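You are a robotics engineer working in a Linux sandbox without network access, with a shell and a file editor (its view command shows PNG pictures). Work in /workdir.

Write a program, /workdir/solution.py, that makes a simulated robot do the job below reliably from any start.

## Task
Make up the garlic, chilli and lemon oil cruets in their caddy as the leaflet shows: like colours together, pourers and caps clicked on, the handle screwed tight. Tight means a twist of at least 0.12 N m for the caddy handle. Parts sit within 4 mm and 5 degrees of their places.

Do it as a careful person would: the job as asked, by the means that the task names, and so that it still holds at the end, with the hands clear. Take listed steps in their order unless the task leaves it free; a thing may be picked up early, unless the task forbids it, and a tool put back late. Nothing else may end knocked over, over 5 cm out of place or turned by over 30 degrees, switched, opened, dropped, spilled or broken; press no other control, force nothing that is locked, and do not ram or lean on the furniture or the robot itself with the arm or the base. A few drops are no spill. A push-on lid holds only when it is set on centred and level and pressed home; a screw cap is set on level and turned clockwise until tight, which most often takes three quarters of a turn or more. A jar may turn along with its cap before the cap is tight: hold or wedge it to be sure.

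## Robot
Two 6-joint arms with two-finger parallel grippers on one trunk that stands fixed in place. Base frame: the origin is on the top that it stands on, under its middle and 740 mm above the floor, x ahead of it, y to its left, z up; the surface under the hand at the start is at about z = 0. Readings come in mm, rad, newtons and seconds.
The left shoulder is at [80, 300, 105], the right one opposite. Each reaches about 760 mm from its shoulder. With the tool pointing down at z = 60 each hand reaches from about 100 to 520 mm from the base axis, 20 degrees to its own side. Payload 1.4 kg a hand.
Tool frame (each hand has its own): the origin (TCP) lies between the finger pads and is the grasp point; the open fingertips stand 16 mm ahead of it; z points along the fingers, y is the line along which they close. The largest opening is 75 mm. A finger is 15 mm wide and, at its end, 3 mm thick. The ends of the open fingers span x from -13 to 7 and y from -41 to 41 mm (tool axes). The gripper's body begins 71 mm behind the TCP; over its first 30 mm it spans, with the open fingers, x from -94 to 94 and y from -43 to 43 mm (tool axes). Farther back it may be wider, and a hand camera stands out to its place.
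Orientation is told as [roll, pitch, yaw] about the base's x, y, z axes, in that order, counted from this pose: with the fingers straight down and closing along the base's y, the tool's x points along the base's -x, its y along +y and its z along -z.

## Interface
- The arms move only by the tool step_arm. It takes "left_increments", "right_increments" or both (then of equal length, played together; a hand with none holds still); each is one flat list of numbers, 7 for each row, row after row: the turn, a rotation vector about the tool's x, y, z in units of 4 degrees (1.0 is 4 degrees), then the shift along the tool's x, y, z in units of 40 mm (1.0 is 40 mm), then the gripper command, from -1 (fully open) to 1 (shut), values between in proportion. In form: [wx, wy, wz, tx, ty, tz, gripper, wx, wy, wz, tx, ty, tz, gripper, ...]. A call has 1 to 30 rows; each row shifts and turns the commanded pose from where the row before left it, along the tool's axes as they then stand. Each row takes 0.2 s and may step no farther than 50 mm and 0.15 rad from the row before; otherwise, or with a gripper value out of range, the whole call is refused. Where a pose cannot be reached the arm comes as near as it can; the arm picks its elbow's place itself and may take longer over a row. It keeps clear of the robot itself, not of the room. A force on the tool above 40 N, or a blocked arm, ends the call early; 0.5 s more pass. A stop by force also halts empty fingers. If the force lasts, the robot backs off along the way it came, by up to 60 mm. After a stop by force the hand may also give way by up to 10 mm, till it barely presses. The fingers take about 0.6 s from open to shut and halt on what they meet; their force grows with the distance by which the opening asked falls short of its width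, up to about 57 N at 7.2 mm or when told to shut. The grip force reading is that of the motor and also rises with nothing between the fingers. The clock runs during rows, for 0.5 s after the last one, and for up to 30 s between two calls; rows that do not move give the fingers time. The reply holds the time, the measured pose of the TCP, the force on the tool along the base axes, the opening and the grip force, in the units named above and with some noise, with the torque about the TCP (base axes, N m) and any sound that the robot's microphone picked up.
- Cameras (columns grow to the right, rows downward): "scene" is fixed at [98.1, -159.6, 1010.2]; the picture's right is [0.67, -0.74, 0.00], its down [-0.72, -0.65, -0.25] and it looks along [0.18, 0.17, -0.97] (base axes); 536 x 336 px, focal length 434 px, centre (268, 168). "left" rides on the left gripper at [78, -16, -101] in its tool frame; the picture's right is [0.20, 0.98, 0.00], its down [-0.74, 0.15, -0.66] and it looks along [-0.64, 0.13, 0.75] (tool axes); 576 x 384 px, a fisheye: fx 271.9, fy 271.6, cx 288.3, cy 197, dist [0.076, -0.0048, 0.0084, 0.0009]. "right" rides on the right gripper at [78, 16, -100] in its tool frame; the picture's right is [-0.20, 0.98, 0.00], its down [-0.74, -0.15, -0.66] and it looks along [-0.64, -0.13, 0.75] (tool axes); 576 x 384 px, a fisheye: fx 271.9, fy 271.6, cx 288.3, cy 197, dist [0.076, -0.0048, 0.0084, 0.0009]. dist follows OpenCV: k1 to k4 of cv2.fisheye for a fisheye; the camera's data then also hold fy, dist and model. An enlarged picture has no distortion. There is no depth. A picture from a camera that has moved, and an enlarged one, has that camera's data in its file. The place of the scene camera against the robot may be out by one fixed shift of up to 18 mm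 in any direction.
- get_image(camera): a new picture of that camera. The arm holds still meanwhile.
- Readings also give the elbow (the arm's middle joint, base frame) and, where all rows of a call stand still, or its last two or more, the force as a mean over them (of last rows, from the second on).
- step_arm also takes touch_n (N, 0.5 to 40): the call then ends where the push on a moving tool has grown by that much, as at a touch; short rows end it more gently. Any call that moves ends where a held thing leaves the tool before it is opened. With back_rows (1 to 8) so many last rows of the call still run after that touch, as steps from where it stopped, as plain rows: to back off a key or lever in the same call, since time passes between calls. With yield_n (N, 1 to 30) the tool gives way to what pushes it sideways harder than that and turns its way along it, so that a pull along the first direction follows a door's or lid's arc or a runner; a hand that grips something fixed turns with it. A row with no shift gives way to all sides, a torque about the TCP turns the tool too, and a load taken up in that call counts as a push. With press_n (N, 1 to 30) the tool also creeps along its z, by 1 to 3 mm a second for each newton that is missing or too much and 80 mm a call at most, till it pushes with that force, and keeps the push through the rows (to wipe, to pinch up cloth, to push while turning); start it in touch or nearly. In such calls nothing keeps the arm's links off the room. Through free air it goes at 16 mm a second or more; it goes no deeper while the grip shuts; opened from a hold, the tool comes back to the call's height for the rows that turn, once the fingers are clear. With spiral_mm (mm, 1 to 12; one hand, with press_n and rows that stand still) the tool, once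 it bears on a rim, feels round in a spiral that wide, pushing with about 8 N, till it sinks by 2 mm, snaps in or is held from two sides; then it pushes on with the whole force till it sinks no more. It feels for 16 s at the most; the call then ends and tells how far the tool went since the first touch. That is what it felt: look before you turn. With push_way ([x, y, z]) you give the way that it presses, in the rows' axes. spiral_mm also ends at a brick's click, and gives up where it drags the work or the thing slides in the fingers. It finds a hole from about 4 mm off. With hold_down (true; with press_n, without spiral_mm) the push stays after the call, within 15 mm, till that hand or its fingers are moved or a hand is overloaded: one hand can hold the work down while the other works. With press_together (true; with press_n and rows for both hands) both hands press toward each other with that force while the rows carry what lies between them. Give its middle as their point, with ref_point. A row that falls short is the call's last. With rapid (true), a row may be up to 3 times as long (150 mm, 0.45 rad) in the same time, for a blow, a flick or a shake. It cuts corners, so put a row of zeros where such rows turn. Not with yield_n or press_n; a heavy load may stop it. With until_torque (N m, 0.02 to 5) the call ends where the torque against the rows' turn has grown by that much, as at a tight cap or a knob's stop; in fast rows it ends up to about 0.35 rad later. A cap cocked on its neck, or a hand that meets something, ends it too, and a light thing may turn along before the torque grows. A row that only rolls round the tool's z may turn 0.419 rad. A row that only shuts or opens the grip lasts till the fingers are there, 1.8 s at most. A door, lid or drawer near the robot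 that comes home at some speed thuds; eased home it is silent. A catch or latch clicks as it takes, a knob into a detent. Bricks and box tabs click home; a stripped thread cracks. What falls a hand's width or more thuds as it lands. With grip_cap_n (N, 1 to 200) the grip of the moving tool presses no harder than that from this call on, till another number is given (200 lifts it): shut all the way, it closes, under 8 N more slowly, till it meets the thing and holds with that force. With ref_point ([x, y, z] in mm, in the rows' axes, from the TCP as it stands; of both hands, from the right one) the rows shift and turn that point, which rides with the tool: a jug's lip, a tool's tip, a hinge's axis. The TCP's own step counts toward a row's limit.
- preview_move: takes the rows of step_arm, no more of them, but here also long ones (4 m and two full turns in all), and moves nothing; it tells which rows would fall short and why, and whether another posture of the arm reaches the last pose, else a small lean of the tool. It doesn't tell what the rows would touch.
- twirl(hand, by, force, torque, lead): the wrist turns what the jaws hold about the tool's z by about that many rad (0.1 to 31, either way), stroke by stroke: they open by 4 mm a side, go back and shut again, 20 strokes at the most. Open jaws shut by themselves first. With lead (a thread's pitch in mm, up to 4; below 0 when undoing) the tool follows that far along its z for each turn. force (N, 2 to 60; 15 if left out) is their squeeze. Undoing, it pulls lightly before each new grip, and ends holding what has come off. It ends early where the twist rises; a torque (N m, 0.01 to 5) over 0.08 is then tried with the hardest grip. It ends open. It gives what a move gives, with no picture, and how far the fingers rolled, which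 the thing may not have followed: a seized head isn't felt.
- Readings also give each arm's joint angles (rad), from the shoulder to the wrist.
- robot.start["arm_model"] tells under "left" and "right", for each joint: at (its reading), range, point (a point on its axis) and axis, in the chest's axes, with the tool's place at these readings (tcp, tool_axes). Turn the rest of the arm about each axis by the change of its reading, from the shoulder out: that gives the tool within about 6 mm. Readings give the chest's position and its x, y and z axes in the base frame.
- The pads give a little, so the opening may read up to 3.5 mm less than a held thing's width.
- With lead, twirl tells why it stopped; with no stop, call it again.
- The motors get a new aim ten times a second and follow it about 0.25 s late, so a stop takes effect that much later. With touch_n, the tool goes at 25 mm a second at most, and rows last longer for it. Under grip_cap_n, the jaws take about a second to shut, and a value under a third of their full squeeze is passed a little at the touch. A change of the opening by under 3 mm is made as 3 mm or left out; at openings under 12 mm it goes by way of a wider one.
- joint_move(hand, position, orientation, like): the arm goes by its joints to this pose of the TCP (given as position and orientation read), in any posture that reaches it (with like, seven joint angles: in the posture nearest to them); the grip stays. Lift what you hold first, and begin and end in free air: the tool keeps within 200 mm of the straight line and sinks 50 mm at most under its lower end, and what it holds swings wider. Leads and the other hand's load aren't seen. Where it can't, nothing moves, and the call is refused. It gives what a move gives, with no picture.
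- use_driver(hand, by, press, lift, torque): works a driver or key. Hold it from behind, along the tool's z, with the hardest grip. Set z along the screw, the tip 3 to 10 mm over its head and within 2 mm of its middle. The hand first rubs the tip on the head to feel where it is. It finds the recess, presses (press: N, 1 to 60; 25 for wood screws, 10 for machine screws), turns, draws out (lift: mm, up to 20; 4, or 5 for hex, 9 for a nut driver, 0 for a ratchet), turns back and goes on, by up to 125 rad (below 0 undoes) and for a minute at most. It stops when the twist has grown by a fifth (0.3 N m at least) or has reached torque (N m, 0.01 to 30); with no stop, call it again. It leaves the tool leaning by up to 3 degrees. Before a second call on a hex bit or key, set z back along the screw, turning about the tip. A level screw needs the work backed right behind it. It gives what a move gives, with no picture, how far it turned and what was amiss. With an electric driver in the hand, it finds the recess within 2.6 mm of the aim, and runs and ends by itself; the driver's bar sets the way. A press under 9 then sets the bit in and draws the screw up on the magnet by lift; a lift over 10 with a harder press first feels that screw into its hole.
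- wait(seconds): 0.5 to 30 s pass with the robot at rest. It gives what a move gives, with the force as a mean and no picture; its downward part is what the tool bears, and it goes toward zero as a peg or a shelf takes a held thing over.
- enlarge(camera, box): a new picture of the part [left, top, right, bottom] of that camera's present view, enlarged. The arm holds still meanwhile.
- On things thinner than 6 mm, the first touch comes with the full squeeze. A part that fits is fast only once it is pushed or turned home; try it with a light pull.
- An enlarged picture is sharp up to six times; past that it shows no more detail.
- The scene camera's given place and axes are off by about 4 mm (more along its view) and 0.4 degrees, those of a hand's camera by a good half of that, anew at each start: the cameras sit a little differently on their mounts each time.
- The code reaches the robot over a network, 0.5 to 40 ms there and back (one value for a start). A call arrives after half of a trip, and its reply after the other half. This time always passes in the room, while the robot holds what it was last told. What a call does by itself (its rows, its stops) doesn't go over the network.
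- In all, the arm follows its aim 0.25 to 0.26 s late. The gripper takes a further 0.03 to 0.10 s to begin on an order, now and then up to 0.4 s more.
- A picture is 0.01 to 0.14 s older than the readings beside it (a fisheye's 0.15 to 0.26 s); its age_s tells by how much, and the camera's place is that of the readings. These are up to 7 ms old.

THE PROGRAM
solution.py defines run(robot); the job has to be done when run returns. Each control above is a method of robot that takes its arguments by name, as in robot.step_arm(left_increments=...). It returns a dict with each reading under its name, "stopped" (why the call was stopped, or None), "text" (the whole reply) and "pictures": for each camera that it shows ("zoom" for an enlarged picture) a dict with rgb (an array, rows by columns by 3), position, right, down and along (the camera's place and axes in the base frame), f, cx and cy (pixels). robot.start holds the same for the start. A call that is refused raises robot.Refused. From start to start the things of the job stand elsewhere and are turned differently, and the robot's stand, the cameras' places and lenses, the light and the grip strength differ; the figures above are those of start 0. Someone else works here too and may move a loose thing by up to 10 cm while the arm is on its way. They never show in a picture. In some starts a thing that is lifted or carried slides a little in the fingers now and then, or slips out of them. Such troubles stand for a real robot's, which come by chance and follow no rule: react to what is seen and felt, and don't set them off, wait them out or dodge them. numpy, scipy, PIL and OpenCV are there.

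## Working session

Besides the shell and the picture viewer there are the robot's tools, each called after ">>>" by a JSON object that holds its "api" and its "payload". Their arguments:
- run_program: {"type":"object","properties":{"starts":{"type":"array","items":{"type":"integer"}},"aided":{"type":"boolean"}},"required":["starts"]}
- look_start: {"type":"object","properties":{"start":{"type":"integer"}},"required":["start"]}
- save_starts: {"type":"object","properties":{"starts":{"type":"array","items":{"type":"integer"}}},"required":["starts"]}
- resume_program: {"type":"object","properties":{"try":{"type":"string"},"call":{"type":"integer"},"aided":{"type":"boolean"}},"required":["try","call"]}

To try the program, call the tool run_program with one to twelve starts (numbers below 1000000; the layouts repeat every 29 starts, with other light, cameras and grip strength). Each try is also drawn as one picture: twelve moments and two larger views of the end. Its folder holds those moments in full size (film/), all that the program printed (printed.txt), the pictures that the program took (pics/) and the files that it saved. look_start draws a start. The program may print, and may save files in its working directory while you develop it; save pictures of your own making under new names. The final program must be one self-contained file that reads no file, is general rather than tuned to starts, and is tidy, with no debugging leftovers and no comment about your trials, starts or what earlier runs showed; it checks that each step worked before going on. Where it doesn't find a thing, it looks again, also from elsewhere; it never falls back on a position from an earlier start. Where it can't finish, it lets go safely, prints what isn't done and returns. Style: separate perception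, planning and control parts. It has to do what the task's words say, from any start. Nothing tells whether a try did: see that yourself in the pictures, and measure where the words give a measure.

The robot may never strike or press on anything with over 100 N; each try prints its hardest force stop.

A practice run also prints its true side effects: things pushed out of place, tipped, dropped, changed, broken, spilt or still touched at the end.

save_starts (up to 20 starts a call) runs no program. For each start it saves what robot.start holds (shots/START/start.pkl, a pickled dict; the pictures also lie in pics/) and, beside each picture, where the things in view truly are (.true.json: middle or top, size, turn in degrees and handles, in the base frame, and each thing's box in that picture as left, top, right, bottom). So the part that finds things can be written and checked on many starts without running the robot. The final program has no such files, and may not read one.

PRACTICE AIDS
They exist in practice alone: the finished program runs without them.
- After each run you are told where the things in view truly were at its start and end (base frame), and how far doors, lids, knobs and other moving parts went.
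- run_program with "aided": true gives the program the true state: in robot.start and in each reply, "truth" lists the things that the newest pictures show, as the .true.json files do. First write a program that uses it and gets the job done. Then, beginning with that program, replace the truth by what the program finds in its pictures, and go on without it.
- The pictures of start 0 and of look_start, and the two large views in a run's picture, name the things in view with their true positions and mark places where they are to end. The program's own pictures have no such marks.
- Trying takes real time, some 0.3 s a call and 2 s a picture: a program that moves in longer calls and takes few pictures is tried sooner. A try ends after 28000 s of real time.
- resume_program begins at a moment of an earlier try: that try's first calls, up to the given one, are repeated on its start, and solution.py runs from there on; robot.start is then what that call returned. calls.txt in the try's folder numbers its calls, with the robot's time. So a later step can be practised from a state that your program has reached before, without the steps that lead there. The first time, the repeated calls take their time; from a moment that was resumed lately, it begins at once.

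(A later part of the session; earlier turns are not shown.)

```bash
cd /workdir && cat src/g_job.py
```

```text
# ======================================================================
# The job
# ======================================================================

class Unfinished(Exception):
    """The job cannot go on."""


def around(where, radius, heights):
    """Points that frame an upright stretch of a thing with this pose."""
    ring = [radius * level(k * math.pi / 4) for k in range(8)]
    return apply(where, [point + UP * z for point in ring for z in heights])


def around_part(part):
    return around(part.pose, width_of(part.kind) / 2 + 6, (0, height_of(part.kind)))


class Job:
    ORDER = ("cruet", "infuser", "pourer", "cap", "handle")
    NEIGHBOURS = {"caddy": (), "cruet": ("cruet", "handle"), "handle": ("cruet",),
                  "infuser": ("infuser", "pourer"), "pourer": ("infuser", "pourer"),
                  "cap": ("cap", "pourer")}
    TRIES = 24

    def __init__(self, robot):
        self.robot, self.belief = robot, Belief(robot.start)
        self.planner = Planner(self.belief)
        self.arms = {side: Arm(robot, self.belief, side) for side in SIDES}
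        self.parked = set()
        self.sightings = {part: 0 for part in self.belief.parts.values()}
        self.finger_looks = {side: 0 for side in SIDES}
        self.rests = None
        self.misfits = self.misses = 0
        self.screwed = 0.0

    def parts_of(self, *kinds):
        return [part for kind in kinds for part in self.belief.parts.values() if part.kind == kind]

    # ---- getting about

    def room(self, side, without=()):
        room = Room(self.belief, side, without)
        tops = [part.top for part in self.parts_of("caddy", *self.ORDER) if not part.located]
        if tops:
            room.cover_unknown(max(tops) + 4)
        return room

    def travel(self, arm, joints, opening=None):
        """Takes the arm to a posture along a free path."""
        route = self.room(arm.side).path(joints, max(opening or 0, arm.tool.opening))
        if route is None:
            raise Setback(f"the {arm.side} arm has no free path")
        self.parked.discard(arm.side)
        arm.follow(route, opening)

    def travel_to(self, arm, tool, opening=None):
        joints, _ = self.room(arm.side).joints(tool)
        if joints is None:
            raise Setback("a pose is out of reach")
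        self.travel(arm, joints, opening)

    def park(self, arm):
        if arm.side not in self.parked:
            self.travel(arm, parking_joints(arm.tool.kinematics))
            self.parked.add(arm.side)

    def use(self, side):
        """The arm of this side, once the other one is out of the way."""
        self.park(self.arms[other_side(side)])
        return self.arms[side]

    def rise(self, arm, *heights):
        """Lifts a hand straight up through these heights, tilting it as far as the wrist needs."""
        room, start = self.room(arm.side), arm.tool.pose
        route = [room.tilted(shifted(start, UP * (z - start[2, 3])), 2 * DEG) for z in heights]
        arm.follow([joints for joints in route if joints is not None] or [arm.tool.joints])

    # ---- looking

    def take_in(self, view, parts=None):
        """Follows the parts (or all, the vivid ones first) in a view; gives the verdict on each."""
        if parts is None:
            parts = self.parts_of("caddy", "pourer", "infuser", "cruet", "cap", "handle", "tray")
            parts.sort(key=lambda part: part.colour <= WHITE and part.kind != "caddy")
        verdicts = {}
        for part in parts:
            verdicts[part] = view.follow(part) if part.located else HIDDEN
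            self.sightings[part] += verdicts[part] == SEEN
        return verdicts

    def likely_place(self, part):
        if part.known:
            return part.middle * [1, 1, 0]
        near = [other.middle for other in self.parts_of(*self.NEIGHBOURS[part.kind]) if other.found]
        return np.mean(near, axis=0) * [1, 1, 0] if near else None

    def chances(self, part, points):
        """How likely a part that is not found is to be at each point."""
        place = self.likely_place(part)
        if place is None:
            return np.exp(-0.5 * (((points - [300, 50, 20]) / [90, 300, 1]) ** 2).sum(axis=1))
        return np.exp(-0.5 * (np.linalg.norm(points - place, axis=1) / 90) ** 2) + 0.01

    def search(self, parts):
        """Looks from more and more places till each part has been seen twice."""
        x, y = np.meshgrid(*(np.arange(a, b, 40) for a, b in WORK_AREA.T))
        points = np.column_stack([x.ravel(), y.ravel(), np.full(x.size, 20.0)])
        unseen = {part: np.ones(len(points)) for part in parts}
        for looks in range(20):
            wanted = [part for part in parts if not part.found or self.sightings[part] < 2]
            if not wanted:
                return
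            goals, weights = [points], [np.zeros(len(points))]
            for part in wanted:
                if part.found:
                    goals.append(apply(part.pose, [0 * UP, UP * height_of(part.kind)]))
                    weights.append([0.5, 0.5])
                else:
                    chances = self.chances(part, points) * unseen[part]
                    weights[0] += chances / chances.sum()
            view = self.look_out(np.vstack(goals), np.concatenate(weights))
            self.take_stock(view, wanted, looks)
            worth = self.planner.sight_worth(view.tool, view.tool.pose, points, 400)
            for part in parts:
                unseen[part] *= 1 - 0.85 * worth
        lost = [part.name for part in parts if not part.found]
        if lost:
            raise Unfinished("not found: " + ", ".join(lost))

    def look_out(self, points, weights=None, sides=SIDES, like=None):
        """A view, by an empty hand, from where most of the weighted points are in sight."""
        weights = np.ones(len(points)) if weights is None else weights
        rooms = [self.room(side) for side in sides
                 if self.belief.held_by(self.belief.tools[side]) is None]
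        for room, joints in itertools.islice(self.planner.view(rooms, points, weights, like), 12):
            try:
                arm = self.use(room.tool.side)
                self.travel(arm, joints, MAX_OPENING)
            except Setback:
                continue
            view = arm.look()
            if self.finger_looks[arm.side] < 3:
                self.finger_looks[arm.side] += view.follow_fingers()
            return view
        raise Unfinished("there is no place to look from")

    def get_bearings(self, arm, tool, part):
        """Looks about from postures like that of a tool pose, till the arm is sure enough in it."""
        joints = arm.tool.kinematics.solve(tool)
        marks = np.array([other.middle for other in self.belief.found_parts()
                          if other.colour > WHITE or other.kind == "caddy"])
        weights = 1 / (100 + np.linalg.norm(marks - part.middle, axis=1)) ** 2
        for _ in range(4):
            if self.belief.doubt_of_reach(arm.tool, joints, part) > 3:
                self.take_in(self.look_out(marks, weights, [arm.side], joints))

    def take_stock(self, view, wanted, looks):
        """Follows all that has been found, and looks for those of the wanted that have not."""
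        for part, verdict in self.take_in(view).items():
            if part in wanted and part.found and (
                    verdict == MISSING
                    or verdict == SEEN and view.colour_shown(part) not in (PLAIN, part.colour)):
                part.found = False
            part.known |= part.found and self.sightings[part] >= 2
        for part in sorted(wanted, key=lambda part: part.colour == WHITE):
            if not part.found and self.find(view, part, looks):
                self.sightings[part] = 1

    def find(self, view, part, looks):
        """With each look the search goes wider, and asks less of a cap, which is soon imagined."""
        place, radius = self.likely_place(part), 200 + 15 * looks
        if place is None:
            if part.colour <= WHITE and part.kind != "caddy":
                return False
            place, radius = np.zeros(3), 900
        return view.find(part, place, radius, 0.73 - 0.015 * looks if part.kind == "cap" else 0)

    def lose(self, part, why):
        """Notes that a part is no longer where it was believed to be."""
        if part.parent is not None:
            self.belief.attach(part, None)
        part.found, part.seated, part.disturbed = False, False, True
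        self.sightings[part] = 0
        raise Setback(f"the {part.name} {why}")

    def survey(self):
        for arm in self.arms.values():
            picture = Picture(self.robot.start["pictures"][arm.side], arm.wood)
            self.finger_looks[arm.side] += View(self.belief, arm.tool, picture).follow_fingers()
        for arm in self.arms.values():
            self.rise(arm, 170, 215, 275)
        self.search(self.parts_of("caddy", "pourer", "infuser", "cruet", "cap", "handle"))
        self.belief.place_trays()

    # ---- picking up

    def plan_pick(self, part):
        """A part that is hard to get at waits till the others of its kind are out of the way."""
        if part.parent is None and not (part.upright and part.kind in ("infuser", "handle")):
            self.belief.rest_on_floor(part)
        urgent = all(other is part or other.seated or other.waits
                     for other in self.parts_of(part.kind))
        plan = self.planner.next_pick(part, urgent)
        if plan is None and not urgent:
            part.waits = True
            raise Setback(f"the {part.name} is hemmed in")
        if plan is None:
            for tool in self.belief.tools.values():
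                tool.barred.clear()
            self.lose(part, "cannot be taken where it seems to be")
        return plan

    def reach_for(self, part):
        """Brings the open fingers of the best hand round a part, looking on the way."""
        plan = self.plan_pick(part)
        arm, self.rests, part.grip = self.use(plan.side), plan.rests, plan.width
        if plan.rests is None:
            self.get_bearings(arm, plan.end, self.belief.caddy)
        self.get_bearings(arm, part.pose @ plan.grasp, part)
        self.travel_to(arm, shifted(part.pose @ plan.grasp, UP * plan.rise), plan.opening)
        self.take_in(arm.look())
        above = arm.tool.pose
        try:
            self.look_at_pick(arm, part, plan, first=True)
            arm.slide(self.line_up(arm, part.pose @ plan.grasp, 20))
            arm.settle(shifted(part.pose @ plan.grasp, UP * 20), within=2.0)
            self.look_at_pick(arm, part, plan)
            short = arm.descend(self.line_up(arm, part.pose @ plan.grasp, 0))
            arm.settle(shifted(part.pose @ plan.grasp, UP * short), within=0.6)
            self.look_at_pick(arm, part, plan)
            arm.settle(shifted(part.pose @ plan.grasp, UP * short), within=0.6)
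        except Setback as setback:
            if isinstance(setback, Blocked) or not part.found:
                arm.tool.note_failure()
            self.belief.doubt_arm(arm.tool)
            arm.lift(above[2, 3] - arm.tool.pose[2, 3])
            raise
        return arm

    @staticmethod
    def line_up(arm, grasp, rise):
        """Brings the hand right over its grasp; gives the pose so high above that."""
        arm.settle(shifted(grasp, UP * (arm.tool.pose[2, 3] - grasp[2, 3])), within=2.0)
        return shifted(grasp, UP * rise)

    def look_at_pick(self, arm, part, plan, first=False):
        """The first look has to show the part; later on, it is dim in the hand's shadow."""
        focus = around_part(part)
        if part.kind == "handle":
            focus = around(part.pose, 20, (120, height_of(part.kind)))
        view = arm.look(focus)
        verdict = self.take_in(view, [part, self.belief.tray])[part]
        unsure = part.disturbed or part.rested or not part.upright
        if first and part.parent is None and unsure and view.reconsider(part):
            raise Setback(f"the {part.name} lies otherwise than it seemed")
        if verdict == MISSING or first and verdict == HIDDEN:
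            self.lose(part, "is not where it was")
        if not self.planner.still_fits(part, plan):
            raise Setback(f"the {part.name} needs another grasp")

    def close_on(self, arm, part):
        opening = arm.set_opening(part.grip - 9)
        if not -4.5 < opening - part.grip < 0.5:
            arm.tool.note_failure()
            arm.set_opening(max(opening, part.grip) + 12)
            arm.lift(40)
            raise Setback(f"the fingers did not close on the {part.name}")

    def pick(self, part):
        arm = self.reach_for(part)
        self.close_on(arm, part)
        self.belief.grasp(part, arm.tool)
        self.misfits, part.fast = 0, False
        arm.lift(30)
        self.check_hold(part)

    def check_hold(self, part):
        if part.held and part.parent.opening < part.grip - 6:
            self.lose(part, "slipped out of the fingers")

    # ---- putting down

    def carry(self, part):
        """Takes a held part to its seat, or to the rest that its pick was planned for.

        One that will not go on, try after try, is put down to be looked at and taken anew.
        """
        arm, handling = self.use(part.parent.side), HANDLING[part.kind]
        if self.rests is None and handling.push and self.misfits > 3:
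            self.rests = self.planner.any_rests(part)
        if self.rests is None and self.is_over_seat(part):
            arm.slide(self.goal_over_seat(part, handling.clear + HOVER))
        else:
            placing = self.placing(arm, part)
            self.travel_to(arm, placing.way[-1])
            self.check_hold(part)
            self.take_in(arm.look())
            if self.rests is not None:
                return self.set_down(arm, part, placing.way[0] @ part.local)
        return self.mount_handle(arm, part) if part.kind == "handle" else self.insert(arm, part)

    def placing(self, arm, part):
        """The way to where the part is to go, or failing that to any free spot."""
        room, grasp = self.room(arm.side), inverse(part.local)
        placing = self.planner.placing(room, part, grasp, part.grip, self.rests)
        if placing is None:
            self.rests = self.planner.any_rests(part)
            placing = self.planner.placing(room, part, grasp, part.grip, self.rests)
        if placing is None:
            raise Unfinished(f"there is no way to put the {part.name} down")
        return placing

    def set_down(self, arm, part, rest):
        arm.slide(shifted(rest @ inverse(part.local), UP * 6))
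        arm.slide(rest @ inverse(part.local), step=8)
        arm.press(part.middle, 3)
        arm.set_opening(part.grip + 14)
        self.belief.let_go(part)
        arm.lift(45)
        if self.take_in(arm.look(around_part(part)), [part])[part] != SEEN:
            self.lose(part, "did not stay where it was put")

    # ---- putting in place

    def goal_over_seat(self, part, rise):
        """The tool's pose that holds the part upright, so high above its seat."""
        seat = self.belief.seat_pose(part) @ pose(UP * rise)
        return spun_like(part.pose, seat) @ inverse(part.local)

    def off_seat(self, part):
        """Where the part's foot is, from its seat."""
        return apply(inverse(self.belief.seat_pose(part)), part.pose[:3, 3])

    def is_over_seat(self, part):
        return part.upright and norm(self.off_seat(part)[:2]) < 15

    def sits_right(self, part):
        """Whether a part is in its place; one that has to be made fast must be that."""
        off, lean = norm(self.off_seat(part)), lean_of(part.pose)
        if part.kind in ("cruet", "infuser"):
            return off < 4 and lean < 5 * DEG
        return part.fast and off < 12 and part.upright

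    def supports_of(self, part):
        """What the part will rest on, from the caddy up."""
        support = self.belief.seat_of(part)[0]
        return [support] if support.kind == "caddy" else [*self.supports_of(support), support]

    def look_at_fit(self, part, eye):
        """Sees, with the camera of the arm eye, where the held part and its seat are.

        Clear glass is easily overlooked, so each time it takes one view more to give the seat up.
        """
        handling, supports = HANDLING[part.kind], self.supports_of(part)
        radius = width_of(part.kind) / 2 + 6
        focus = np.vstack([around(self.belief.seat_pose(part), max(radius, 28), handling.sight),
                           around(part.pose, radius, (0, min(100, height_of(part.kind))))])
        verdicts = self.take_in(eye.look(focus), [*supports, part])
        of_supports = [verdicts[support] for support in supports]
        self.misses = 0 if SEEN in of_supports else self.misses + (MISSING in of_supports)
        if self.misses > self.misfits:
            self.misses, self.misfits = 0, self.misfits + 1
            self.lose(self.belief.caddy, "is not where it was")

    def watch(self, part, target, taken):
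        """Turns the free hand's camera on a held part, from a new side; None if it cannot."""
        arm = self.arms[other_side(part.parent.side)]
        room, sight = self.room(arm.side), self.room(arm.side, [part, self.belief.caddy])
        for joints in itertools.islice(self.planner.close_view(room, sight, target, taken), 6):
            try:
                self.travel(arm, joints, MAX_OPENING)
            except Setback:
                continue
            taken.append(unit(arm.tool.camera.pose[:3, 3] - target))
            self.take_in(arm.look())
            return arm
        return None

    def approach(self, arm, part):
        """Comes down to just above where the fit gets close, looking on the way.

        The free hand looks too where the holding hand sees too little, or after a misfit.
        """
        handling, taken = HANDLING[part.kind], []
        mouth = apply(self.belief.seat_pose(part), UP * handling.entry)
        for height, doubt in ((handling.clear + 7, 1.0), (handling.entry + 4, 0.65)):
            arm.settle(self.goal_over_seat(part, height), part.pose[:3, 3], 1.0)
            self.check_hold(part)
            self.belief.loosen(part, (0.15, 0.02, 0.15), (0.05, 0.3, 0.05), arm.tool.pose)
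            for eye in (arm, self.arms[other_side(arm.side)])[:1 + bool(taken)]:
                self.look_at_fit(part, eye)
            while len(taken) < 3 and (self.belief.doubt_of_fit(part) > doubt
                                      or len(taken) < self.misfits):
                eye = self.watch(part, mouth, taken)
                if eye is None:
                    break
                self.look_at_fit(part, eye)
        self.use(arm.side)
        arm.settle(self.goal_over_seat(part, handling.entry + 2), part.pose[:3, 3], 0.5)

    def lower(self, arm, part, to):
        """Lowers a part in small steps, keeping it centred, till it is there or rests."""
        entry, aim = HANDLING[part.kind].entry, self.off_seat(part)[2]
        while aim > to:
            aim = max(to, aim - (3.5 if aim > entry - 9 else 14))
            arm.slide(self.goal_over_seat(part, aim), step=8)
            before = self.off_seat(part)[2]
            if before > aim + 2.5:
                arm.press(part.middle, 6)
                aim = self.off_seat(part)[2]
                if aim > before - 1.5:
                    break
        if self.off_seat(part)[2] > 0.65 * entry:
            self.misfit(arm, part, "did not go in")

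    def misfit(self, arm, part, why):
        """Notes that the part and its seat were not where they were believed to be."""
        self.misfits += 1
        self.belief.doubt_arm(arm.tool)
        self.belief.loosen(part, (1, 0.1, 1), (0.2, 2, 0.2), arm.tool.pose)
        raise Setback(f"the {part.name} {why}")

    def insert(self, arm, part):
        push, clicks = HANDLING[part.kind].push, arm.clicks
        self.approach(arm, part)
        self.lower(arm, part, 0.5 if push else -2)
        if push and arm.clicks == clicks:
            arm.press(part.middle, push)
        if push and arm.clicks == clicks:
            self.misfit(arm, part, "did not click")
        part.fast = push > 0
        self.belief.let_drift(arm.tool, 0.5)
        self.belief.loosen(self.belief.caddy, (0.3, 0.3, 0), (0, 0, 0.3))
        self.release(arm, part)
        self.confirm(arm, part)

    def release(self, arm, part, height=0.0):
        """Lets go of a part that is so high above its seat, and takes the hand away."""
        support, local = self.belief.seat_of(part)
        arm.set_opening(part.grip + 12)
        local = spun_like(inverse(support.pose) @ part.pose, shifted(local, UP * height))
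        self.belief.put(part, support, local)
        loose = 0.8 if part.kind in ("cruet", "infuser") else 0.2
        self.belief.loosen(part, (loose, loose, 2 * loose), (loose, loose, 0))
        self.rise(arm, arm.tool.pose[2, 3] + 25)

    def confirm(self, arm, part):
        """Checks by eye that a part sits in its place, from other sides too if need be."""
        handling, parts = HANDLING[part.kind], [*self.supports_of(part), part]
        focus = around(part.pose, 35, (min(handling.sight), height_of(part.kind)))
        verdict = self.take_in(arm.look(focus), parts)[part]
        for _ in range(3):
            if verdict != SEEN:
                verdict = self.take_in(self.look_out(focus), parts)[part]
        if verdict != SEEN:
            self.lose(part, "is not seen in its place")
        if not self.sits_right(part):
            raise Setback(f"the {part.name} does not sit right")
        part.seated = True

    # ---- the handle

    def mount_handle(self, arm, part):
        """Brings the handle in between the cruets and starts it on the stud's thread."""
        if not self.is_over_seat(part):
            self.watch(part, apply(part.pose, UP * 10), [])
            self.use(arm.side)
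            arm.slide(self.goal_over_seat(part, HANDLING[part.kind].clear + HOVER), step=15)
        stud, room = apply(self.belief.caddy.pose, UP * STUD_TOP), self.room(arm.side)
        back, forth = self.planner.stroke(room, self.goal_over_seat(part, 10), stud)
        back = min(back, self.planner.stroke(room, arm.tool.pose, stud)[0])
        arm.swing(stud, back)
        self.approach(arm, part)
        self.lower(arm, part, 1)
        arm.swing(part.middle, -back - forth, push=4)
        height = arm.tool.pose[2, 3]
        arm.lift(7)
        if arm.tool.pose[2, 3] > height + 3:
            self.misfit(arm, part, "has not caught its thread")
        arm.lift(-7)
        self.screwed, part.fast = back + forth, True
        self.release(arm, part, THREAD_LENGTH)

    def tighten(self, part):
        """Screws the handle down, stroke by stroke, till it holds back hard."""
        arm, knob = self.reach_for(part), apply(part.pose, head_of(part.kind))
        back, forth = self.planner.stroke(self.room(arm.side, [part]), arm.tool.pose, knob)
        start, begun = turned(arm.tool.pose, UP * back, knob), self.screwed
        turns_in_thread, free = THREAD_LENGTH / THREAD_PITCH, [0.0]

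        def behind():
            return wrap(heading_of(start[:3, 1]) - heading_of(arm.tool.pose[:3, 1]))

        while self.screwed < 2 * math.pi * (turns_in_thread + 1):
            arm.swing(knob, behind())
            sunk = THREAD_PITCH * (self.screwed - begun) / (2 * math.pi)
            arm.settle(shifted(start, -UP * sunk), within=0.8)
            self.close_on(arm, part)
            stopped = arm.swing(knob, -back - forth, until_torque=TIGHT_TWIST)
            self.screwed += behind()
            twist, tight = arm.twist(), np.median(free) + TIGHT_TWIST
            if (stopped or twist > tight - TIGHT_TWIST / 2) and self.nip_up(arm, knob, tight):
                self.belief.loosen(self.belief.caddy, (2, 2, 0), (0, 0, 3))
                self.release(arm, part)
                if self.screwed < 2 * math.pi * (turns_in_thread - 1):
                    raise Unfinished("the handle jams before it is down")
                return
            free.append(twist)
            arm.set_opening(part.grip + 12)
        raise Unfinished("the handle does not get tight")

    @staticmethod
    def nip_up(arm, knob, tight):
        """Turns on by a few degrees; tells whether the twist has risen beyond tight."""
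        for _ in range(4):
            arm.swing(knob, -2 * DEG)
            if arm.twist(4) > tight:
                return True
        return False

    # ---- the whole job

    def advance(self, part):
        """Takes the next step with a part, whatever state it is in."""
        self.check_hold(part)
        self.search([each for each in (*self.supports_of(part), part) if not each.found])
        if part.held:
            self.carry(part)
        elif not self.sits_right(part):
            self.pick(part)
        else:
            self.belief.attach(part, self.belief.seat_of(part)[0])
            if part.kind == "handle":
                self.tighten(part)
            part.seated = True

    def make_up(self, kind):
        """Brings all parts of a kind to their places."""
        tries = Counter()
        while left := [part for part in self.parts_of(kind) if not part.seated]:
            part = min(left, key=lambda part: part.waits)
            tries[part] += 1
            if tries[part] > self.TRIES:
                raise Unfinished(f"the {part.name} will not go to its place")
            try:
                self.advance(part)
            except Setback as setback:
                print("Trying again:", setback)

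    def inspect(self):
        """Looks the caddy over from several sides; tells whether nothing has left its place."""
        unseen, misses = self.parts_of("cruet", "pourer", "cap", "handle"), Counter()
        for _ in range(4):
            if unseen:
                verdicts = self.take_in(self.look_out(np.array([part.middle for part in unseen])))
                unseen = [part for part in unseen if verdicts[part] != SEEN]
                misses.update(part for part in unseen if verdicts[part] == MISSING)
        gone = [part for part in unseen if misses[part] >= 3]
        for part in gone:
            with suppress(Setback):
                self.lose(part, "has left its place")
        return not gone

    def run(self):
        self.survey()
        for _ in range(3):
            for kind in self.ORDER:
                self.make_up(kind)
            if self.inspect():
                return
        raise Unfinished("parts do not stay in their places")

    def clear_hands(self):
        """Puts down whatever is still held, and takes both arms out of the way."""
        for arm in self.arms.values():
            part = self.belief.held_by(arm.tool)
            for _ in range(4):
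                if part is not None and part.held:
                    with suppress(Setback, Unfinished):
                        self.rests = self.planner.any_rests(part)
                        self.carry(part)
            if part is not None and part.held:
                with suppress(Setback):
                    arm.descend(shifted(arm.tool.pose, -UP * lowest_of(part.kind, part.pose)))
                self.belief.attach(part, None)
            with suppress(Setback):
                arm.set_opening(max(arm.asked, arm.tool.opening + 12))
                self.park(arm)


def run(robot):
    job = Job(robot)
    try:
        job.run()
    except (Unfinished, Setback) as why:
        left = [part.name for part in job.parts_of(*job.ORDER) if not part.seated]
        print(f"Stopped, since {why}. Not done:", ", ".join(left))
    job.clear_hands()
```

```bash
cd /workdir && cat src/a_model.py && cat dev.py && cat src/z_debug.py
```

```text
"""Makes up three oil cruets in their caddy, in the order of the leaflet.

The program has five parts: models of the robot and of the parts, perception,
planning, control, and the job itself. Lengths are in mm, angles in rad, and a
pose is a 4 x 4 matrix in the base frame unless its name says otherwise.
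"""
import itertools
import math
import re
from collections import Counter, namedtuple
from contextlib import contextmanager, suppress

import cv2
import numpy as np
from scipy.spatial import ConvexHull

# ======================================================================
# Models: geometry
# ======================================================================

DEG = math.pi / 180
UP = np.array([0.0, 0.0, 1.0])
TOOL_DOWN = np.diag([-1.0, 1.0, -1.0])


def norm(v):
    return float(np.linalg.norm(v))


def unit(v):
    return v / (np.linalg.norm(v, axis=-1, keepdims=True) + 1e-12)


def ramp(x, low, high):
    return np.clip((x - low) / (high - low), 0, 1)


def wrap(angle):
    return (angle + math.pi) % (2 * math.pi) - math.pi


def level(heading):
    """The level unit vector with this heading."""
    return np.array([math.cos(heading), math.sin(heading), 0.0])


def heading_of(v):
    return math.atan2(v[1], v[0])


def rot(vector):
    return cv2.Rodrigues(np.array(vector, float))[0]


def rot_vector(matrix):
    skew = (matrix - matrix.T)[[2, 0, 1], [1, 2, 0]] / 2
    cos = (np.trace(matrix) - 1) / 2
    if cos < -0.9:
        return cv2.Rodrigues(np.ascontiguousarray(matrix))[0].ravel()
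    return unit(skew) * math.atan2(norm(skew), cos)


def rot_onto(a, b):
    """The least rotation that takes direction a to direction b."""
    axis = np.cross(a, b)
    if norm(axis) < 1e-9:
        axis = np.cross(a, [0.6, 0.8, 0.0])
    return rot(unit(axis) * math.atan2(norm(np.cross(a, b)), np.dot(a, b)))


def pose(position=(0, 0, 0), rotation=None):
    out = np.eye(4)
    out[:3, 3] = position
    if rotation is not None:
        out[:3, :3] = rotation
    return out


def inverse(p):
    return pose(-p[:3, :3].T @ p[:3, 3], p[:3, :3].T)


def apply(p, points):
    return np.asarray(points, float) @ p[:3, :3].T + p[:3, 3]


def shifted(p, shift):
    return pose(p[:3, 3] + shift, p[:3, :3])


def turned(p, vector, about):
    """The pose p turned by a rotation vector about a point."""
    r = rot(vector)
    return pose(about - r @ about, r) @ p


def motion(twist):
    """The small motion with this shift (first three) and turn (last three)."""
    return pose(twist[:3], rot(twist[3:]))


def twist_of(p):
    return np.r_[p[:3, 3], rot_vector(p[:3, :3])]


def adjoint(p):
    """Takes twists from the frame p to the frame that p is given in."""
    out = np.zeros((6, 6))
    out[:3, :3] = out[3:, 3:] = p[:3, :3]
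    out[:3, 3:] = np.cross(p[:3, 3], p[:3, :3].T).T
    return out


def lean_of(p):
    """How far the z axis of a pose is from upright."""
    return math.acos(np.clip(p[2, 2], -1, 1))


def between(a, b, share):
    turn = rot_vector(a[:3, :3].T @ b[:3, :3])
    return pose(a[:3, 3] + share * (b[:3, 3] - a[:3, 3]), a[:3, :3] @ rot(share * turn))


def steps_in(a, b, shift, turn):
    """How many steps of this shift and turn lie between two poses."""
    change = twist_of(inverse(a) @ b)
    return max(norm(change[:3]) / shift, norm(change[3:]) / turn)


def spun_like(model, p):
    """The pose p, turned about its z axis to be as near as can be to the model pose."""
    return pose(p[:3, 3], rot_onto(model[:3, 2], p[:3, 2]) @ model[:3, :3])


def tool_rotation(heading, tilt):
    """Fingers down with the camera behind, then tilted forward to the heading."""
    return rot(UP * heading) @ rot([0, -tilt, 0]) @ TOOL_DOWN


# ======================================================================
# Models: the robot
# ======================================================================

SIDES = ("left", "right")
MOVING_JOINTS = [0, 1, 3, 4, 5, 6]
JOINT_LEVERS = np.array([600, 600, 450, 330, 260, 140])
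MAX_OPENING = 75.0
FINGERTIP = 16.0

# The two edges of a finger that its camera sees against the background, from
# the tip back: x, distance outward from the pad's face, z (tool axes).
FINGER_BACK = np.array([(-5.6, 0.3, 16), (-18.6, 0.27, 1.6), (-39.5, 1.7, -21.6),
                        (-56, 2.84, -39.6)])
FINGER_FRONT = np.array([(5.4, 2.94, 14.9), (5.55, 7.65, -11.9), (5.7, 12.4, -23.7),
                         (5.7, 18.8, -39)])


def other_side(side):
    return SIDES[side == SIDES[0]]


def read_pose(reading, side):
    """The tool's pose as a reading gives it."""
    roll, pitch, yaw = np.eye(3) * reading[side + "_orientation"]
    return pose(reading[side + "_position"], rot(yaw) @ rot(pitch) @ rot(roll) @ TOOL_DOWN)


class Kinematics:
    """An arm as its motors reckon it: a base turn, three pitch joints, a side tilt, a roll."""

    SHOULDER_OUT, UPPER_ARM, FOREARM, WRIST_DROP = 20.0, 264.0, np.array([245.0, 0, 60.0]), 74.0
    WRIST_IN_TOOL = np.array([-44.0, 0.0, -166.3])
    LINK_KG = (1.2, 0.9, 0.6, 1.0)
    STIFFNESS = np.array([80, 80, 80, 10, 10, 10]) * 1000.0

    def __init__(self, start, side):
        model = start["arm_model"][side]
        self.limits = np.array(model["range"])[MOVING_JOINTS]
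        self.base = np.array([*model["point"][0][:2], start["chest position"][2]])
        self.hand = math.copysign(1, model["axis"][0][2])

    def chain(self, q):
        """The tool's pose, a point on each joint's axis, and these axes."""
        frame = rot(UP * self.hand * q[0])
        across = frame[:, 1]
        shoulder = self.base + self.SHOULDER_OUT * frame[:, 0]
        elbow = shoulder + frame @ rot([0, q[1], 0]) @ (self.UPPER_ARM * UP)
        pitch = elbow + frame @ rot([0, q[1] + q[2] - math.pi / 2, 0]) @ self.FOREARM
        frame = frame @ rot([0, q[1] + q[2] + q[3] - math.pi, 0])
        wrist = pitch - self.WRIST_DROP * frame[:, 2]
        side_axis = -self.hand * frame[:, 0]
        frame = rot(side_axis * (q[4] - math.pi / 2)) @ frame
        roll_axis = -self.hand * frame[:, 2]
        frame = rot(roll_axis * q[5]) @ frame @ TOOL_DOWN
        tool = pose(wrist - frame @ self.WRIST_IN_TOOL, frame)
        points = np.array([self.base, shoulder, elbow, pitch, wrist, wrist])
        axes = np.array([self.hand * UP, across, across, across, side_axis, roll_axis])
        return tool, points, axes

    def solve(self, tool):
        """Joint angles for a tool pose, whatever their limits; None beyond the arm's length."""
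        wrist = apply(tool, self.WRIST_IN_TOOL) - self.base
        turn = heading_of(wrist)
        m = rot(-UP * turn) @ tool[:3, :3] @ TOOL_DOWN
        pitch = math.atan2(m[0, 2], m[2, 2])
        out = math.hypot(*wrist[:2]) - self.SHOULDER_OUT + self.WRIST_DROP * math.sin(pitch)
        high = wrist[2] + self.WRIST_DROP * math.cos(pitch)
        span, upper, fore = math.hypot(out, high), self.UPPER_ARM, norm(self.FOREARM)
        bend = (span ** 2 - upper ** 2 - fore ** 2) / (2 * upper * fore)
        if abs(bend) >= 1:
            return None
        bend = math.acos(bend)
        shoulder = math.atan2(out, high) - math.atan2(
            fore * math.sin(bend), upper + fore * math.cos(bend))
        elbow = bend + math.atan2(self.FOREARM[2], self.FOREARM[0])
        return np.array([self.hand * turn, shoulder, elbow, pitch + math.pi - shoulder - elbow,
                         math.pi / 2 + self.hand * math.asin(np.clip(m[1, 2], -1, 1)),
                         -self.hand * math.atan2(m[1, 0], m[1, 1])])

    def joint_twists(self, q):
        """The twist (base frame) that each joint gives the tool, as columns."""
        _, points, axes = self.chain(q)
        return np.vstack([np.cross(points, axes).T, axes.T])

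    def aim_for(self, tool, force, point):
        """The pose to command so that the soft arm stands at tool and pushes so at a point."""
        q = self.solve(tool)
        torques = self.joint_twists(q).T @ np.r_[force, np.cross(point, force)]
        return self.chain(q + torques / self.STIFFNESS)[0]

    def weight_torques(self, q):
        """Roughly what the arm's own weight loads each joint with, in N m."""
        tool, points, axes = self.chain(q)
        middles = [*(points[1:4] + points[2:5]) / 2, apply(tool, [-35, 0, -100])]
        torques = np.zeros(6)
        for middle, kg, joints in zip(middles, self.LINK_KG, (2, 3, 4, 6)):
            arm = middle - points[:joints]
            torques[:joints] += 0.00981 * kg * (
                arm[:, 0] * axes[:joints, 1] - arm[:, 1] * axes[:joints, 0])
        return torques


# ======================================================================
# Models: the parts
# ======================================================================

PLAIN, WHITE, RED, YELLOW, OWN = range(5)
COLOURS = {WHITE: "white", RED: "red", YELLOW: "yellow"}
TRAY_FLOOR, TRAY_RIM = 4.0, 10.0
TRAY_HALF = np.array([115.0, 120.0])
STAND_ROW = 70.0
CRUET_TRAY_RADIUS = 152.0
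CADDY_FLOOR = 14.0
RING_SPREAD = 52.0
STUD_TOP = 26.0


class Lathe:
    """A surface of revolution about an upright axis.

    profile: (radius, height) corners, going outward, up, then inward.
    tint: its colour, one for all faces or one for each.
    creases: the corners that show as an edge even where both faces are seen.
    trust: how much its edges count in a fit.
    """

    def __init__(self, profile, tint=PLAIN, creases=(), trust=1.0, opaque=True, at=(0, 0, 0)):
        self.profile = np.array(profile, float)
        self.tints = np.broadcast_to(tint, len(profile) - 1)
        self.creases, self.trust, self.opaque = creases, trust, opaque
        self.at = np.array(at, float)


def ring_place(colour):
    """The middle of a ring's floor in the caddy's frame."""
    return RING_SPREAD * level(120 * DEG * (colour - WHITE)) + CADDY_FLOOR * UP


RING = [(29, 0), (31.5, 0), (31.5, 15.3), (30.8, 16), (27.5, 16), (26.8, 15.3), (26.8, 0), (29, 0)]
# The first lathe of a part is its head: the piece that is easiest to pick out.
SHAPES = {
    "caddy": [
        Lathe([(0, 2), (88, 2), (88, 12), (86, 14), (0, 14)], trust=0.4),
        Lathe([(0, 14), (3, 14), (3, 25), (2, STUD_TOP), (0, STUD_TOP)]),
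        *[Lathe(RING, colour, at=ring_place(colour)) for colour in COLOURS]],
    "cruet": [
        Lathe([(26, 55), (26, 40), (26.2, 40), (26.2, 70), (26, 70), (26, 55)],
              (PLAIN, OWN, OWN, OWN, PLAIN), creases=(2, 3)),
        Lathe([(0, 0), (24, 0), (26, 2), (26, 39), (25.9, 39)], trust=0.3, opaque=False),
        Lathe([(26, 74), (19, 92), (19, 100), (22, 100), (22, 103), (19, 103), (19, 114),
               (18, 115), (0, 115)], trust=0.3, opaque=False)],
    "infuser": [
        Lathe([(0, 85), (18, 85), (18, 88), (12.5, 88), (12.5, 98), (11.5, 99), (0, 99)],
              OWN, creases=(2, 4)),
        Lathe([(0, 0), (10, 0), *[(14, z) for z in (5, 7.5, 26, 28, 45, 47, 64, 66, 85)], (0, 85)],
              creases=range(3, 10), trust=0.25)],
    "pourer": [
        Lathe([(0, 0), (23.5, 0), (23.5, 29), (21.5, 31), (0, 31)], OWN, creases=(2,)),
        Lathe([(7, 31), (7, 41.7), (4, 41.7), (4, 57), (3, 58), (0, 58)], trust=0.5)],
    "cap": [
        Lathe([(0, 19), (4.5, 19), (4.5, 0), (8, 0), (8, 19.2), (5.2, 22), (0, 22)], OWN)],
    "handle": [
        Lathe([(0, 190), (7, 190), (14, 196), (14, 214), (10, 220), (0, 220)]),
        Lathe([(0, 0), (9, 0), (9, 24), (4, 30), (4, 190)], creases=(2,))],
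    "infuser stand": [
        Lathe([(0, 0), (20, 0), (20, 21.5), (16, 21.5), (16, 1), (0, 1)], creases=(2,))],
    "handle stand": [
        Lathe([(0, 0), (13, 0), (13, 20), (10, 20), (10, 1), (0, 1)], creases=(2,))],
    "tray": [],
    "ring": [Lathe(RING, OWN)],
}

# The room that each kind of thing takes up, as cylinders: radius, foot, top.
BULK = {
    "caddy": [(88, 0, 14), (84, 14, 30)],
    "cruet": [(26, 0, 80), (22.5, 80, 115)],
    "infuser": [(14, 0, 85), (18, 85, 88), (12.5, 88, 99)],
    "pourer": [(23.5, 0, 31), (7, 31, 42), (4, 42, 58)],
    "cap": [(8, 0, 22)],
    "handle": [(9, 0, 30), (4, 30, 190), (14, 190, 220)],
    "infuser stand": [(20, 0, 21.5)],
    "handle stand": [(13, 0, 20)],
    "tray": [(0, 0, TRAY_RIM)],
}

# How a part is handled: the width it is gripped by, the lowest that a fingertip
# may come on it, what it sits on and how high on that, how far above its seat it
# comes clear and how far above it the fit gets close, the hardest push on it, the
# lean from which it rights itself, and the heights about its seat worth a look.
Handling = namedtuple("Handling", "width lowest support seat clear entry push rights sight")
HANDLING = {
    "cruet": Handling(52, 51, "caddy", CADDY_FLOOR, 16, 16, 0, 10 * DEG, (0, 16)),
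    "infuser": Handling(25, 90.5, "cruet", 30, 85, 85, 0, 0, (0, 85)),
    "pourer": Handling(47, 8, "cruet", 103.7, 26, 14.5, 30, 14 * DEG, (-65, 0)),
    "cap": Handling(16, 5, "pourer", 42, 16, 16, 24, 16 * DEG, (-42, 0)),
    "handle": Handling(28, 194, "caddy", CADDY_FLOOR, 16, 12, 0, 0, (0, 55)),
}
THREAD_LENGTH, THREAD_PITCH = 4.0, 1.0
TIGHT_TWIST = 0.22

# Other places by which a fallen part can be held, only to lay it down elsewhere:
# the cost of holding it there, how high on it that is, and how wide it is there.
OTHER_HOLDS = {
    "cruet": [(0, 55, 52), (0.3, 25, 52), (2.5, 101.5, 44)],
    "infuser": [(0, 55, 28), (0, 30, 28), (1, 10, 28), (1.5, 96, 25)],
    "pourer": [(0, 15, 47)],
    "cap": [(0, 10, 16)],
    "handle": [(0, 140, 8), (0, 170, 8), (0, 90, 8)],
}
# The slope of a part's axis when it lies on its side.
LYING_SLOPE = {"cruet": 0, "infuser": 4 / 85, "pourer": 0, "cap": 0, "handle": 5 / 196}


def height_of(kind):
    return BULK[kind][-1][2]


def width_of(kind):
    return 2 * max(radius for radius, _, _ in BULK[kind])


def head_of(kind):
    """The middle of a part's head, in its own frame."""
    heights = SHAPES[kind][0].profile[:, 1]
    return UP * (heights.min() + heights.max()) / 2


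def lowest_of(kind, where):
    """The height of the lowest point of a part with this pose."""
    return min(where[2, 3] + z * where[2, 2] - radius * math.hypot(*where[2, :2])
               for radius, *ends in BULK[kind] for z in ends)


def set_on(kind, where, floor):
    """A part's pose, raised or lowered till the part touches a top of this height."""
    return shifted(where, UP * (floor - lowest_of(kind, where)))


def leaning_pose(kind, under, heading, lean):
    """A part that touches a top, its middle over the point under, leaning toward the heading."""
    rotation = rot(UP * heading) @ rot([0, lean, 0])
    return set_on(kind, pose(under - rotation[:, 2] * height_of(kind) / 2, rotation), under[2])


def lying_pose(kind, under, heading):
    return leaning_pose(kind, under, heading, math.pi / 2 - LYING_SLOPE[kind])


def end_for_end(kind, where):
    """A part's pose, turned over about its middle."""
    return where @ pose(UP * height_of(kind), rot([math.pi, 0, 0]))


def directions(count, only_level):
    """(heading, lean) pairs, as dense as if so many were spread evenly over the sphere."""
    if only_level:
        return [(heading, math.pi / 2) for heading in np.arange(0, 2 * math.pi, 3 / count ** 0.5)]
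    index = np.arange(count)
    return zip(index * math.pi * (3 - math.sqrt(5)), np.arccos(1 - 2 * (index + 0.5) / count))
import glob,pickle,time,sys
exec(compile(''.join(open(f).read() for f in sorted(glob.glob('/workdir/src/[a-y]_*.py'))),'/workdir/_all.py','exec'))
open('/workdir/_all.py','w').write(''.join(open(f).read() for f in sorted(glob.glob('/workdir/src/[a-y]_*.py'))))
from truth import truth
from mont import mont
np.set_printoptions(precision=2,suppress=True,linewidth=200)
TN={'white cruet':'garlic oil cruet','red cruet':'chilli oil cruet','yellow cruet':'lemon oil cruet','white infuser':'garlic infuser','red infuser':'chilli infuser','yellow infuser':'lemon infuser','caddy':'cruet caddy','handle':'caddy handle','tray':'pourer tray',**{c+' pourer':c+' pourer' for c in('white','red','yellow')},**{c+' cap':c+' spout cap' for c in('white','red','yellow')}}
def overlay(view,rgb,parts=None,k=1.5,gain=1.4):
    im=cv2.resize(np.clip(rgb[...,::-1]*gain,0,255).astype(np.uint8),None,fx=k,fy=k,interpolation=cv2.INTER_CUBIC)
    for p in parts or view.belief.found_parts():
        sp=inverse(view.tool.camera.pose)@p.pose;o,_=view.outline(p,sp)
        for u in (view.picture.project(apply(sp,o.points))+.5)*k: cv2.circle(im,tuple(np.round(u*4-2).astype(int)),3,(0,255,0),-1,shift=2)
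    return im[::-1,::-1].copy()
def stream(f):
    with open(f,'rb') as h:
        while True:
            try: yield pickle.load(h)
            except Exception: return
def load(run):
    """pics[n] = raw picture dict, snaps[n] = belief after picture n"""
    run=sorted(glob.glob(f'/workdir/runs/{run}*'))[0]
    pics={};n=0
    for name,k,rep in stream(run+'/rec.pkl'):
        if name in('get_image','enlarge'): n+=1;pics[n]=next(iter(rep['pictures'].values()))
    return pics,dict(stream(run+'/snap.pkl'))
class _U(pickle.Unpickler):
    def persistent_load(s, n): return None if n == 'robot' else globals()[n]
    def find_class(s, m, n):
        return globals()[n] if n in globals() and isinstance(globals()[n], type) and not m.startswith(('numpy','builtins','collections')) else super().find_class(m, n)
def job_at(run, call):
    return _U(open(sorted(glob.glob(f'/workdir/runs/{run}*'))[0] + f'/state_{call}.pkl', 'rb')).load()


# ---------------- debug (not in the final program)
import json, os, pickle, sys, time, traceback
cv2.setNumThreads(1)
np.set_printoptions(precision=2, suppress=True, linewidth=200)
CFG = json.load(open('/workdir/cfg.json'))
_LOG = open('log.txt', 'w'); _N = {'call': 0, 'pic': 0, 'view': None, 'rgb': None, 't': 0, 'truth': {}}
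TN={'white cruet':'garlic oil cruet','red cruet':'chilli oil cruet','yellow cruet':'lemon oil cruet','white infuser':'garlic infuser','red infuser':'chilli infuser','yellow infuser':'lemon infuser','caddy':'cruet caddy','handle':'caddy handle','tray':'pourer tray',**{c+' pourer':c+' pourer' for c in('white','red','yellow')},**{c+' cap':c+' spout cap' for c in('white','red','yellow')}}
def L(*a):
    _LOG.write(' '.join(str(x) for x in a) + '\n'); _LOG.flush()
_print = print
def print(*a):
    _print(*a); L('PRINT', '#%d' % _N['call'], *a)
os.makedirs('ov', exist_ok=True); _REC = open('rec.pkl', 'wb'); _SNAP = open('snap.pkl', 'wb')
class Proxy:
    def __init__(s, r):
        _N['truth'].update({t['name']: t for t in r.start.get('truth') or [] if isinstance(t, dict)}); s._r = r; s.start = r.start; s.Refused = r.Refused; pickle.dump(('start', None, r.start), _REC)
    def __getattr__(s, name):
        def call(**k):
            if name in ('get_image', 'enlarge'): _flush_view()
            rep = getattr(s._r, name)(**k); _N['call'] += 1
            pickle.dump((name, k, rep), _REC); _REC.flush()
            for t in rep.get('truth') or []:
                if isinstance(t, dict): _N['truth'][t['name']] = t
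            if name in ('get_image', 'enlarge'):
                _N['pic'] += 1; _N['rgb'] = next(iter(rep['pictures'].values()))['rgb']
                L(f"#{_N['call']} PIC {_N['pic']}", k)
            elif 't' in rep:
                side = _N['side'] = k.get('hand') or ('left' if 'left_increments' in k else 'right' if 'right_increments' in k else _N.get('side', 'left'))
                o = {a: b for a, b in k.items() if 'increments' not in a and a != 'push_way'}
                extra = [l for l in rep['text'].split('\n') if 'reach' in l or not l.startswith(('t:', 'left', 'right', 'chest', 'truth'))]
                L(f"#{_N['call']} {name[:4]} {side[0]} n={len(k.get(side + '_increments', [])) // 7} t={rep['t']} p={rep[side + '_position']} F={rep.get(side + '_mean force', rep[side + '_ft_force'])} M={rep[side + '_torque']} w={rep[side + '_width']}", o or '', rep['stopped'] or '', ' | '.join(extra)[:300])
            else: L(f"#{_N['call']} {name}", rep['text'][:500])
            return rep
        return call
def _flush_view():
    v = _N['view']
    if v is None or 'marks' not in v.__dict__: return
    pickle.dump((_N['pic'], v.snap()), _SNAP); _SNAP.flush()
    k = 1.5; rgb = _N['rgb']
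    im = cv2.resize(np.clip(rgb[..., ::-1] * min(2.5, 120 / np.mean(rgb[..., 1])), 0, 255).astype(np.uint8), None, fx=k, fy=k, interpolation=cv2.INTER_CUBIC)
    for uv, col in v.marks:
        for u in (uv + .5) * k: cv2.circle(im, tuple(int(x) for x in np.round(u * 4 - 2)), 3, col, -1, shift=2)
    cv2.imwrite(f"ov/{_N['pic']:03d}.jpg", im[::-1, ::-1], [1, 88]); _N['view'] = None
def _wrap(cls, name, before=None, after=None):
    f = getattr(cls, name)
    def g(*a, **k):
        if before: before(*a, **k)
        r = f(*a, **k)
        if after: after(r, *a, **k)
        return r
    setattr(cls, name, g)
_FITS = []
def _look(r, arm, *a, **k):
    _N['view'] = r; r.marks = []; r.state = None
    def keep():
        r.state = dict(side=arm.side, camera=r.tool.camera.pose, tool=r.tool.pose, reading=r.tool.reading, opening=r.tool.opening, wood=arm.wood, parts={p.name: p.pose for p in r.belief.found_parts()})
    keep(); r.keep = keep; r.snap = lambda: r.state
def _mark(v, part, col):
    sp = inverse(v.tool.camera.pose) @ part.pose; o, _ = v.outline(part, sp)
    if 'marks' in v.__dict__: v.keep(); v.marks.append((v.picture.project(apply(sp, o.points)), col))
def _fits():
    s = ' '.join('-' if f is None else 'm%.2f t%.1f s%.0f v%.2f b%.1f;' % (f.fit.matched, f.fit.tinted, f.fit.surprise, f.share, f.breadth) for f in _FITS[-3:]); any_ = any(f is not None for f in _FITS); _FITS.clear(); return s, any_
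def _before_follow(v, part):
    _FITS.clear(); _N['was'] = inverse(v.tool.pose) @ part.pose
def _follow(r, v, part):
    s, any_ = _fits()
    if any_:
        _mark(v, part, (0, 255, 0) if r == SEEN else (255, 0, 255)); now = inverse(v.tool.pose) @ part.pose
        d = v.tool.pose[:3, :3] @ (apply(now, UP * height_of(part.kind) / 2) - apply(_N['was'], UP * height_of(part.kind) / 2))
        t = _N['truth'].get(TN.get(part.name))
        L('    ', part.name, r, s, 'd', d, 'at', part.middle.round(1), 'lean %.1f' % (lean_of(part.pose) / DEG), 'true %s %s' % (np.round(t['centre'], 1), t['tilt']) if t else '')
def _find(r, v, part, *a):
    s, any_ = _fits()
    if r: _mark(v, part, (255, 255, 0))
    if any_: L('    FIND', part.name, r, s, (part.middle.round(1), 'lean %.0f' % (lean_of(part.pose) / DEG)) if r else '')
_wrap(Arm, 'look', after=_look)
_wrap(View, 'fit', after=lambda r, *a, **k: _FITS.append(r))
_wrap(View, 'follow', _before_follow, _follow)
_wrap(View, 'find', lambda *a: _FITS.clear(), _find)
def _true_rel(part, sup):
    a, b = (_N['truth'].get(TN.get(p.name)) for p in (part, sup))
    return np.array(a['centre']) - b['centre'] if a and b else ''
def _rel(job, part):
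    sup, loc = job.belief.seat_of(part); rel, H = job.belief.relation(part, sup)
    L('    REL', part.name, 'off', job.belief.seat_pose(part)[:3, :3] @ (rel[:3, 3] - loc[:3, 3]), 'lean %.1f' % (lean_of(rel) / DEG), 'sig', np.sqrt(np.diag(job.belief.spread(H)))[:3], 'true', _true_rel(part, sup))
_wrap(Job, 'look_at_fit', after=lambda r, job, part, e: _rel(job, part))
_wrap(Belief, 'doubt_of_reach', after=lambda r, b, t, j, p: _N.get('dr') != round(r, 2) and (_N.update(dr=round(r, 2)), L('    REACH', t.side, p.name, '%.1f' % r)))
_wrap(Job, 'confirm', after=lambda r, job, arm, part: _rel(job, part))
_wrap(View, 'reconsider', after=lambda r, v, part: L('    WAY', r, _fits()[0], 'head %.0f' % (heading_of(part.pose[:3, 2]) / DEG)))
_wrap(Planner, 'next_pick', after=lambda r, pl, part, u: L('PLAN', part.name, r and (r.side, 'cost %.1f tilt %.0f open %.0f' % (r.cost, np.arctan2(-r.grasp[2, 0], -r.grasp[2, 2]) / DEG, r.opening), 'gap', r.gap, 'w', r.width, r.rests and (len(r.rests), 'lean %.0f' % (lean_of(r.rests[0].pose) / DEG)))))
_wrap(Planner, 'stroke', after=lambda r, *a: L('STROKE', np.degrees(r))); Planner.stroke = staticmethod(Planner.stroke)
for _n in ('pick', 'close_on', 'carry', 'insert', 'set_down', 'release', 'make_up', 'mount_handle', 'tighten'):
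    _wrap(Job, _n, lambda job, *a, _n=_n, **k: L('==', _n, [getattr(x, 'name', x if isinstance(x, str) else '') for x in a], 'cpu %.0f' % time.process_time()))
class _P(pickle.Pickler):
    def persistent_id(s, o):
        if isinstance(o, Proxy): return 'robot'
        if isinstance(o, type) and globals().get(o.__name__) is o: return o.__name__
class _U(pickle.Unpickler):
    def persistent_load(s, n): return _N['robot'] if n == 'robot' else globals()[n]
def _save(job, *a, **k):
    for t in job.belief.tools.values(): t.lens.image = None
    with open(f"state_{_N['call']}.pkl", 'wb') as f: _P(f).dump(job)
_wrap(Job, 'advance', _save)
if CFG.get('resume'):
    def _init(job, robot):
        _N['robot'] = robot; _N['call'] = CFG['call']
        old = _U(open(f"/workdir/runs/{CFG['resume']}/state_{CFG['call']}.pkl", 'rb')).load()
        job.misfits = job.misses = 0; job.__dict__.update(old.__dict__)
        for t in job.belief.parts.values(): t.__dict__.setdefault('waits', False)
    Job.__init__ = _init; Job.survey = lambda job: None
if os.path.exists('/workdir/exp.py'): exec(open('/workdir/exp.py').read())
_run = run
def run(robot):
    try:
        _run(Proxy(robot))
    except Exception:
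        print(traceback.format_exc()[-900:])
    _flush_view()
    print('calls', _N['call'], 'pics', _N['pic'], 'cpu %.0f' % time.process_time(), 'MB', __import__('resource').getrusage(0).ru_maxrss // 1024)
```

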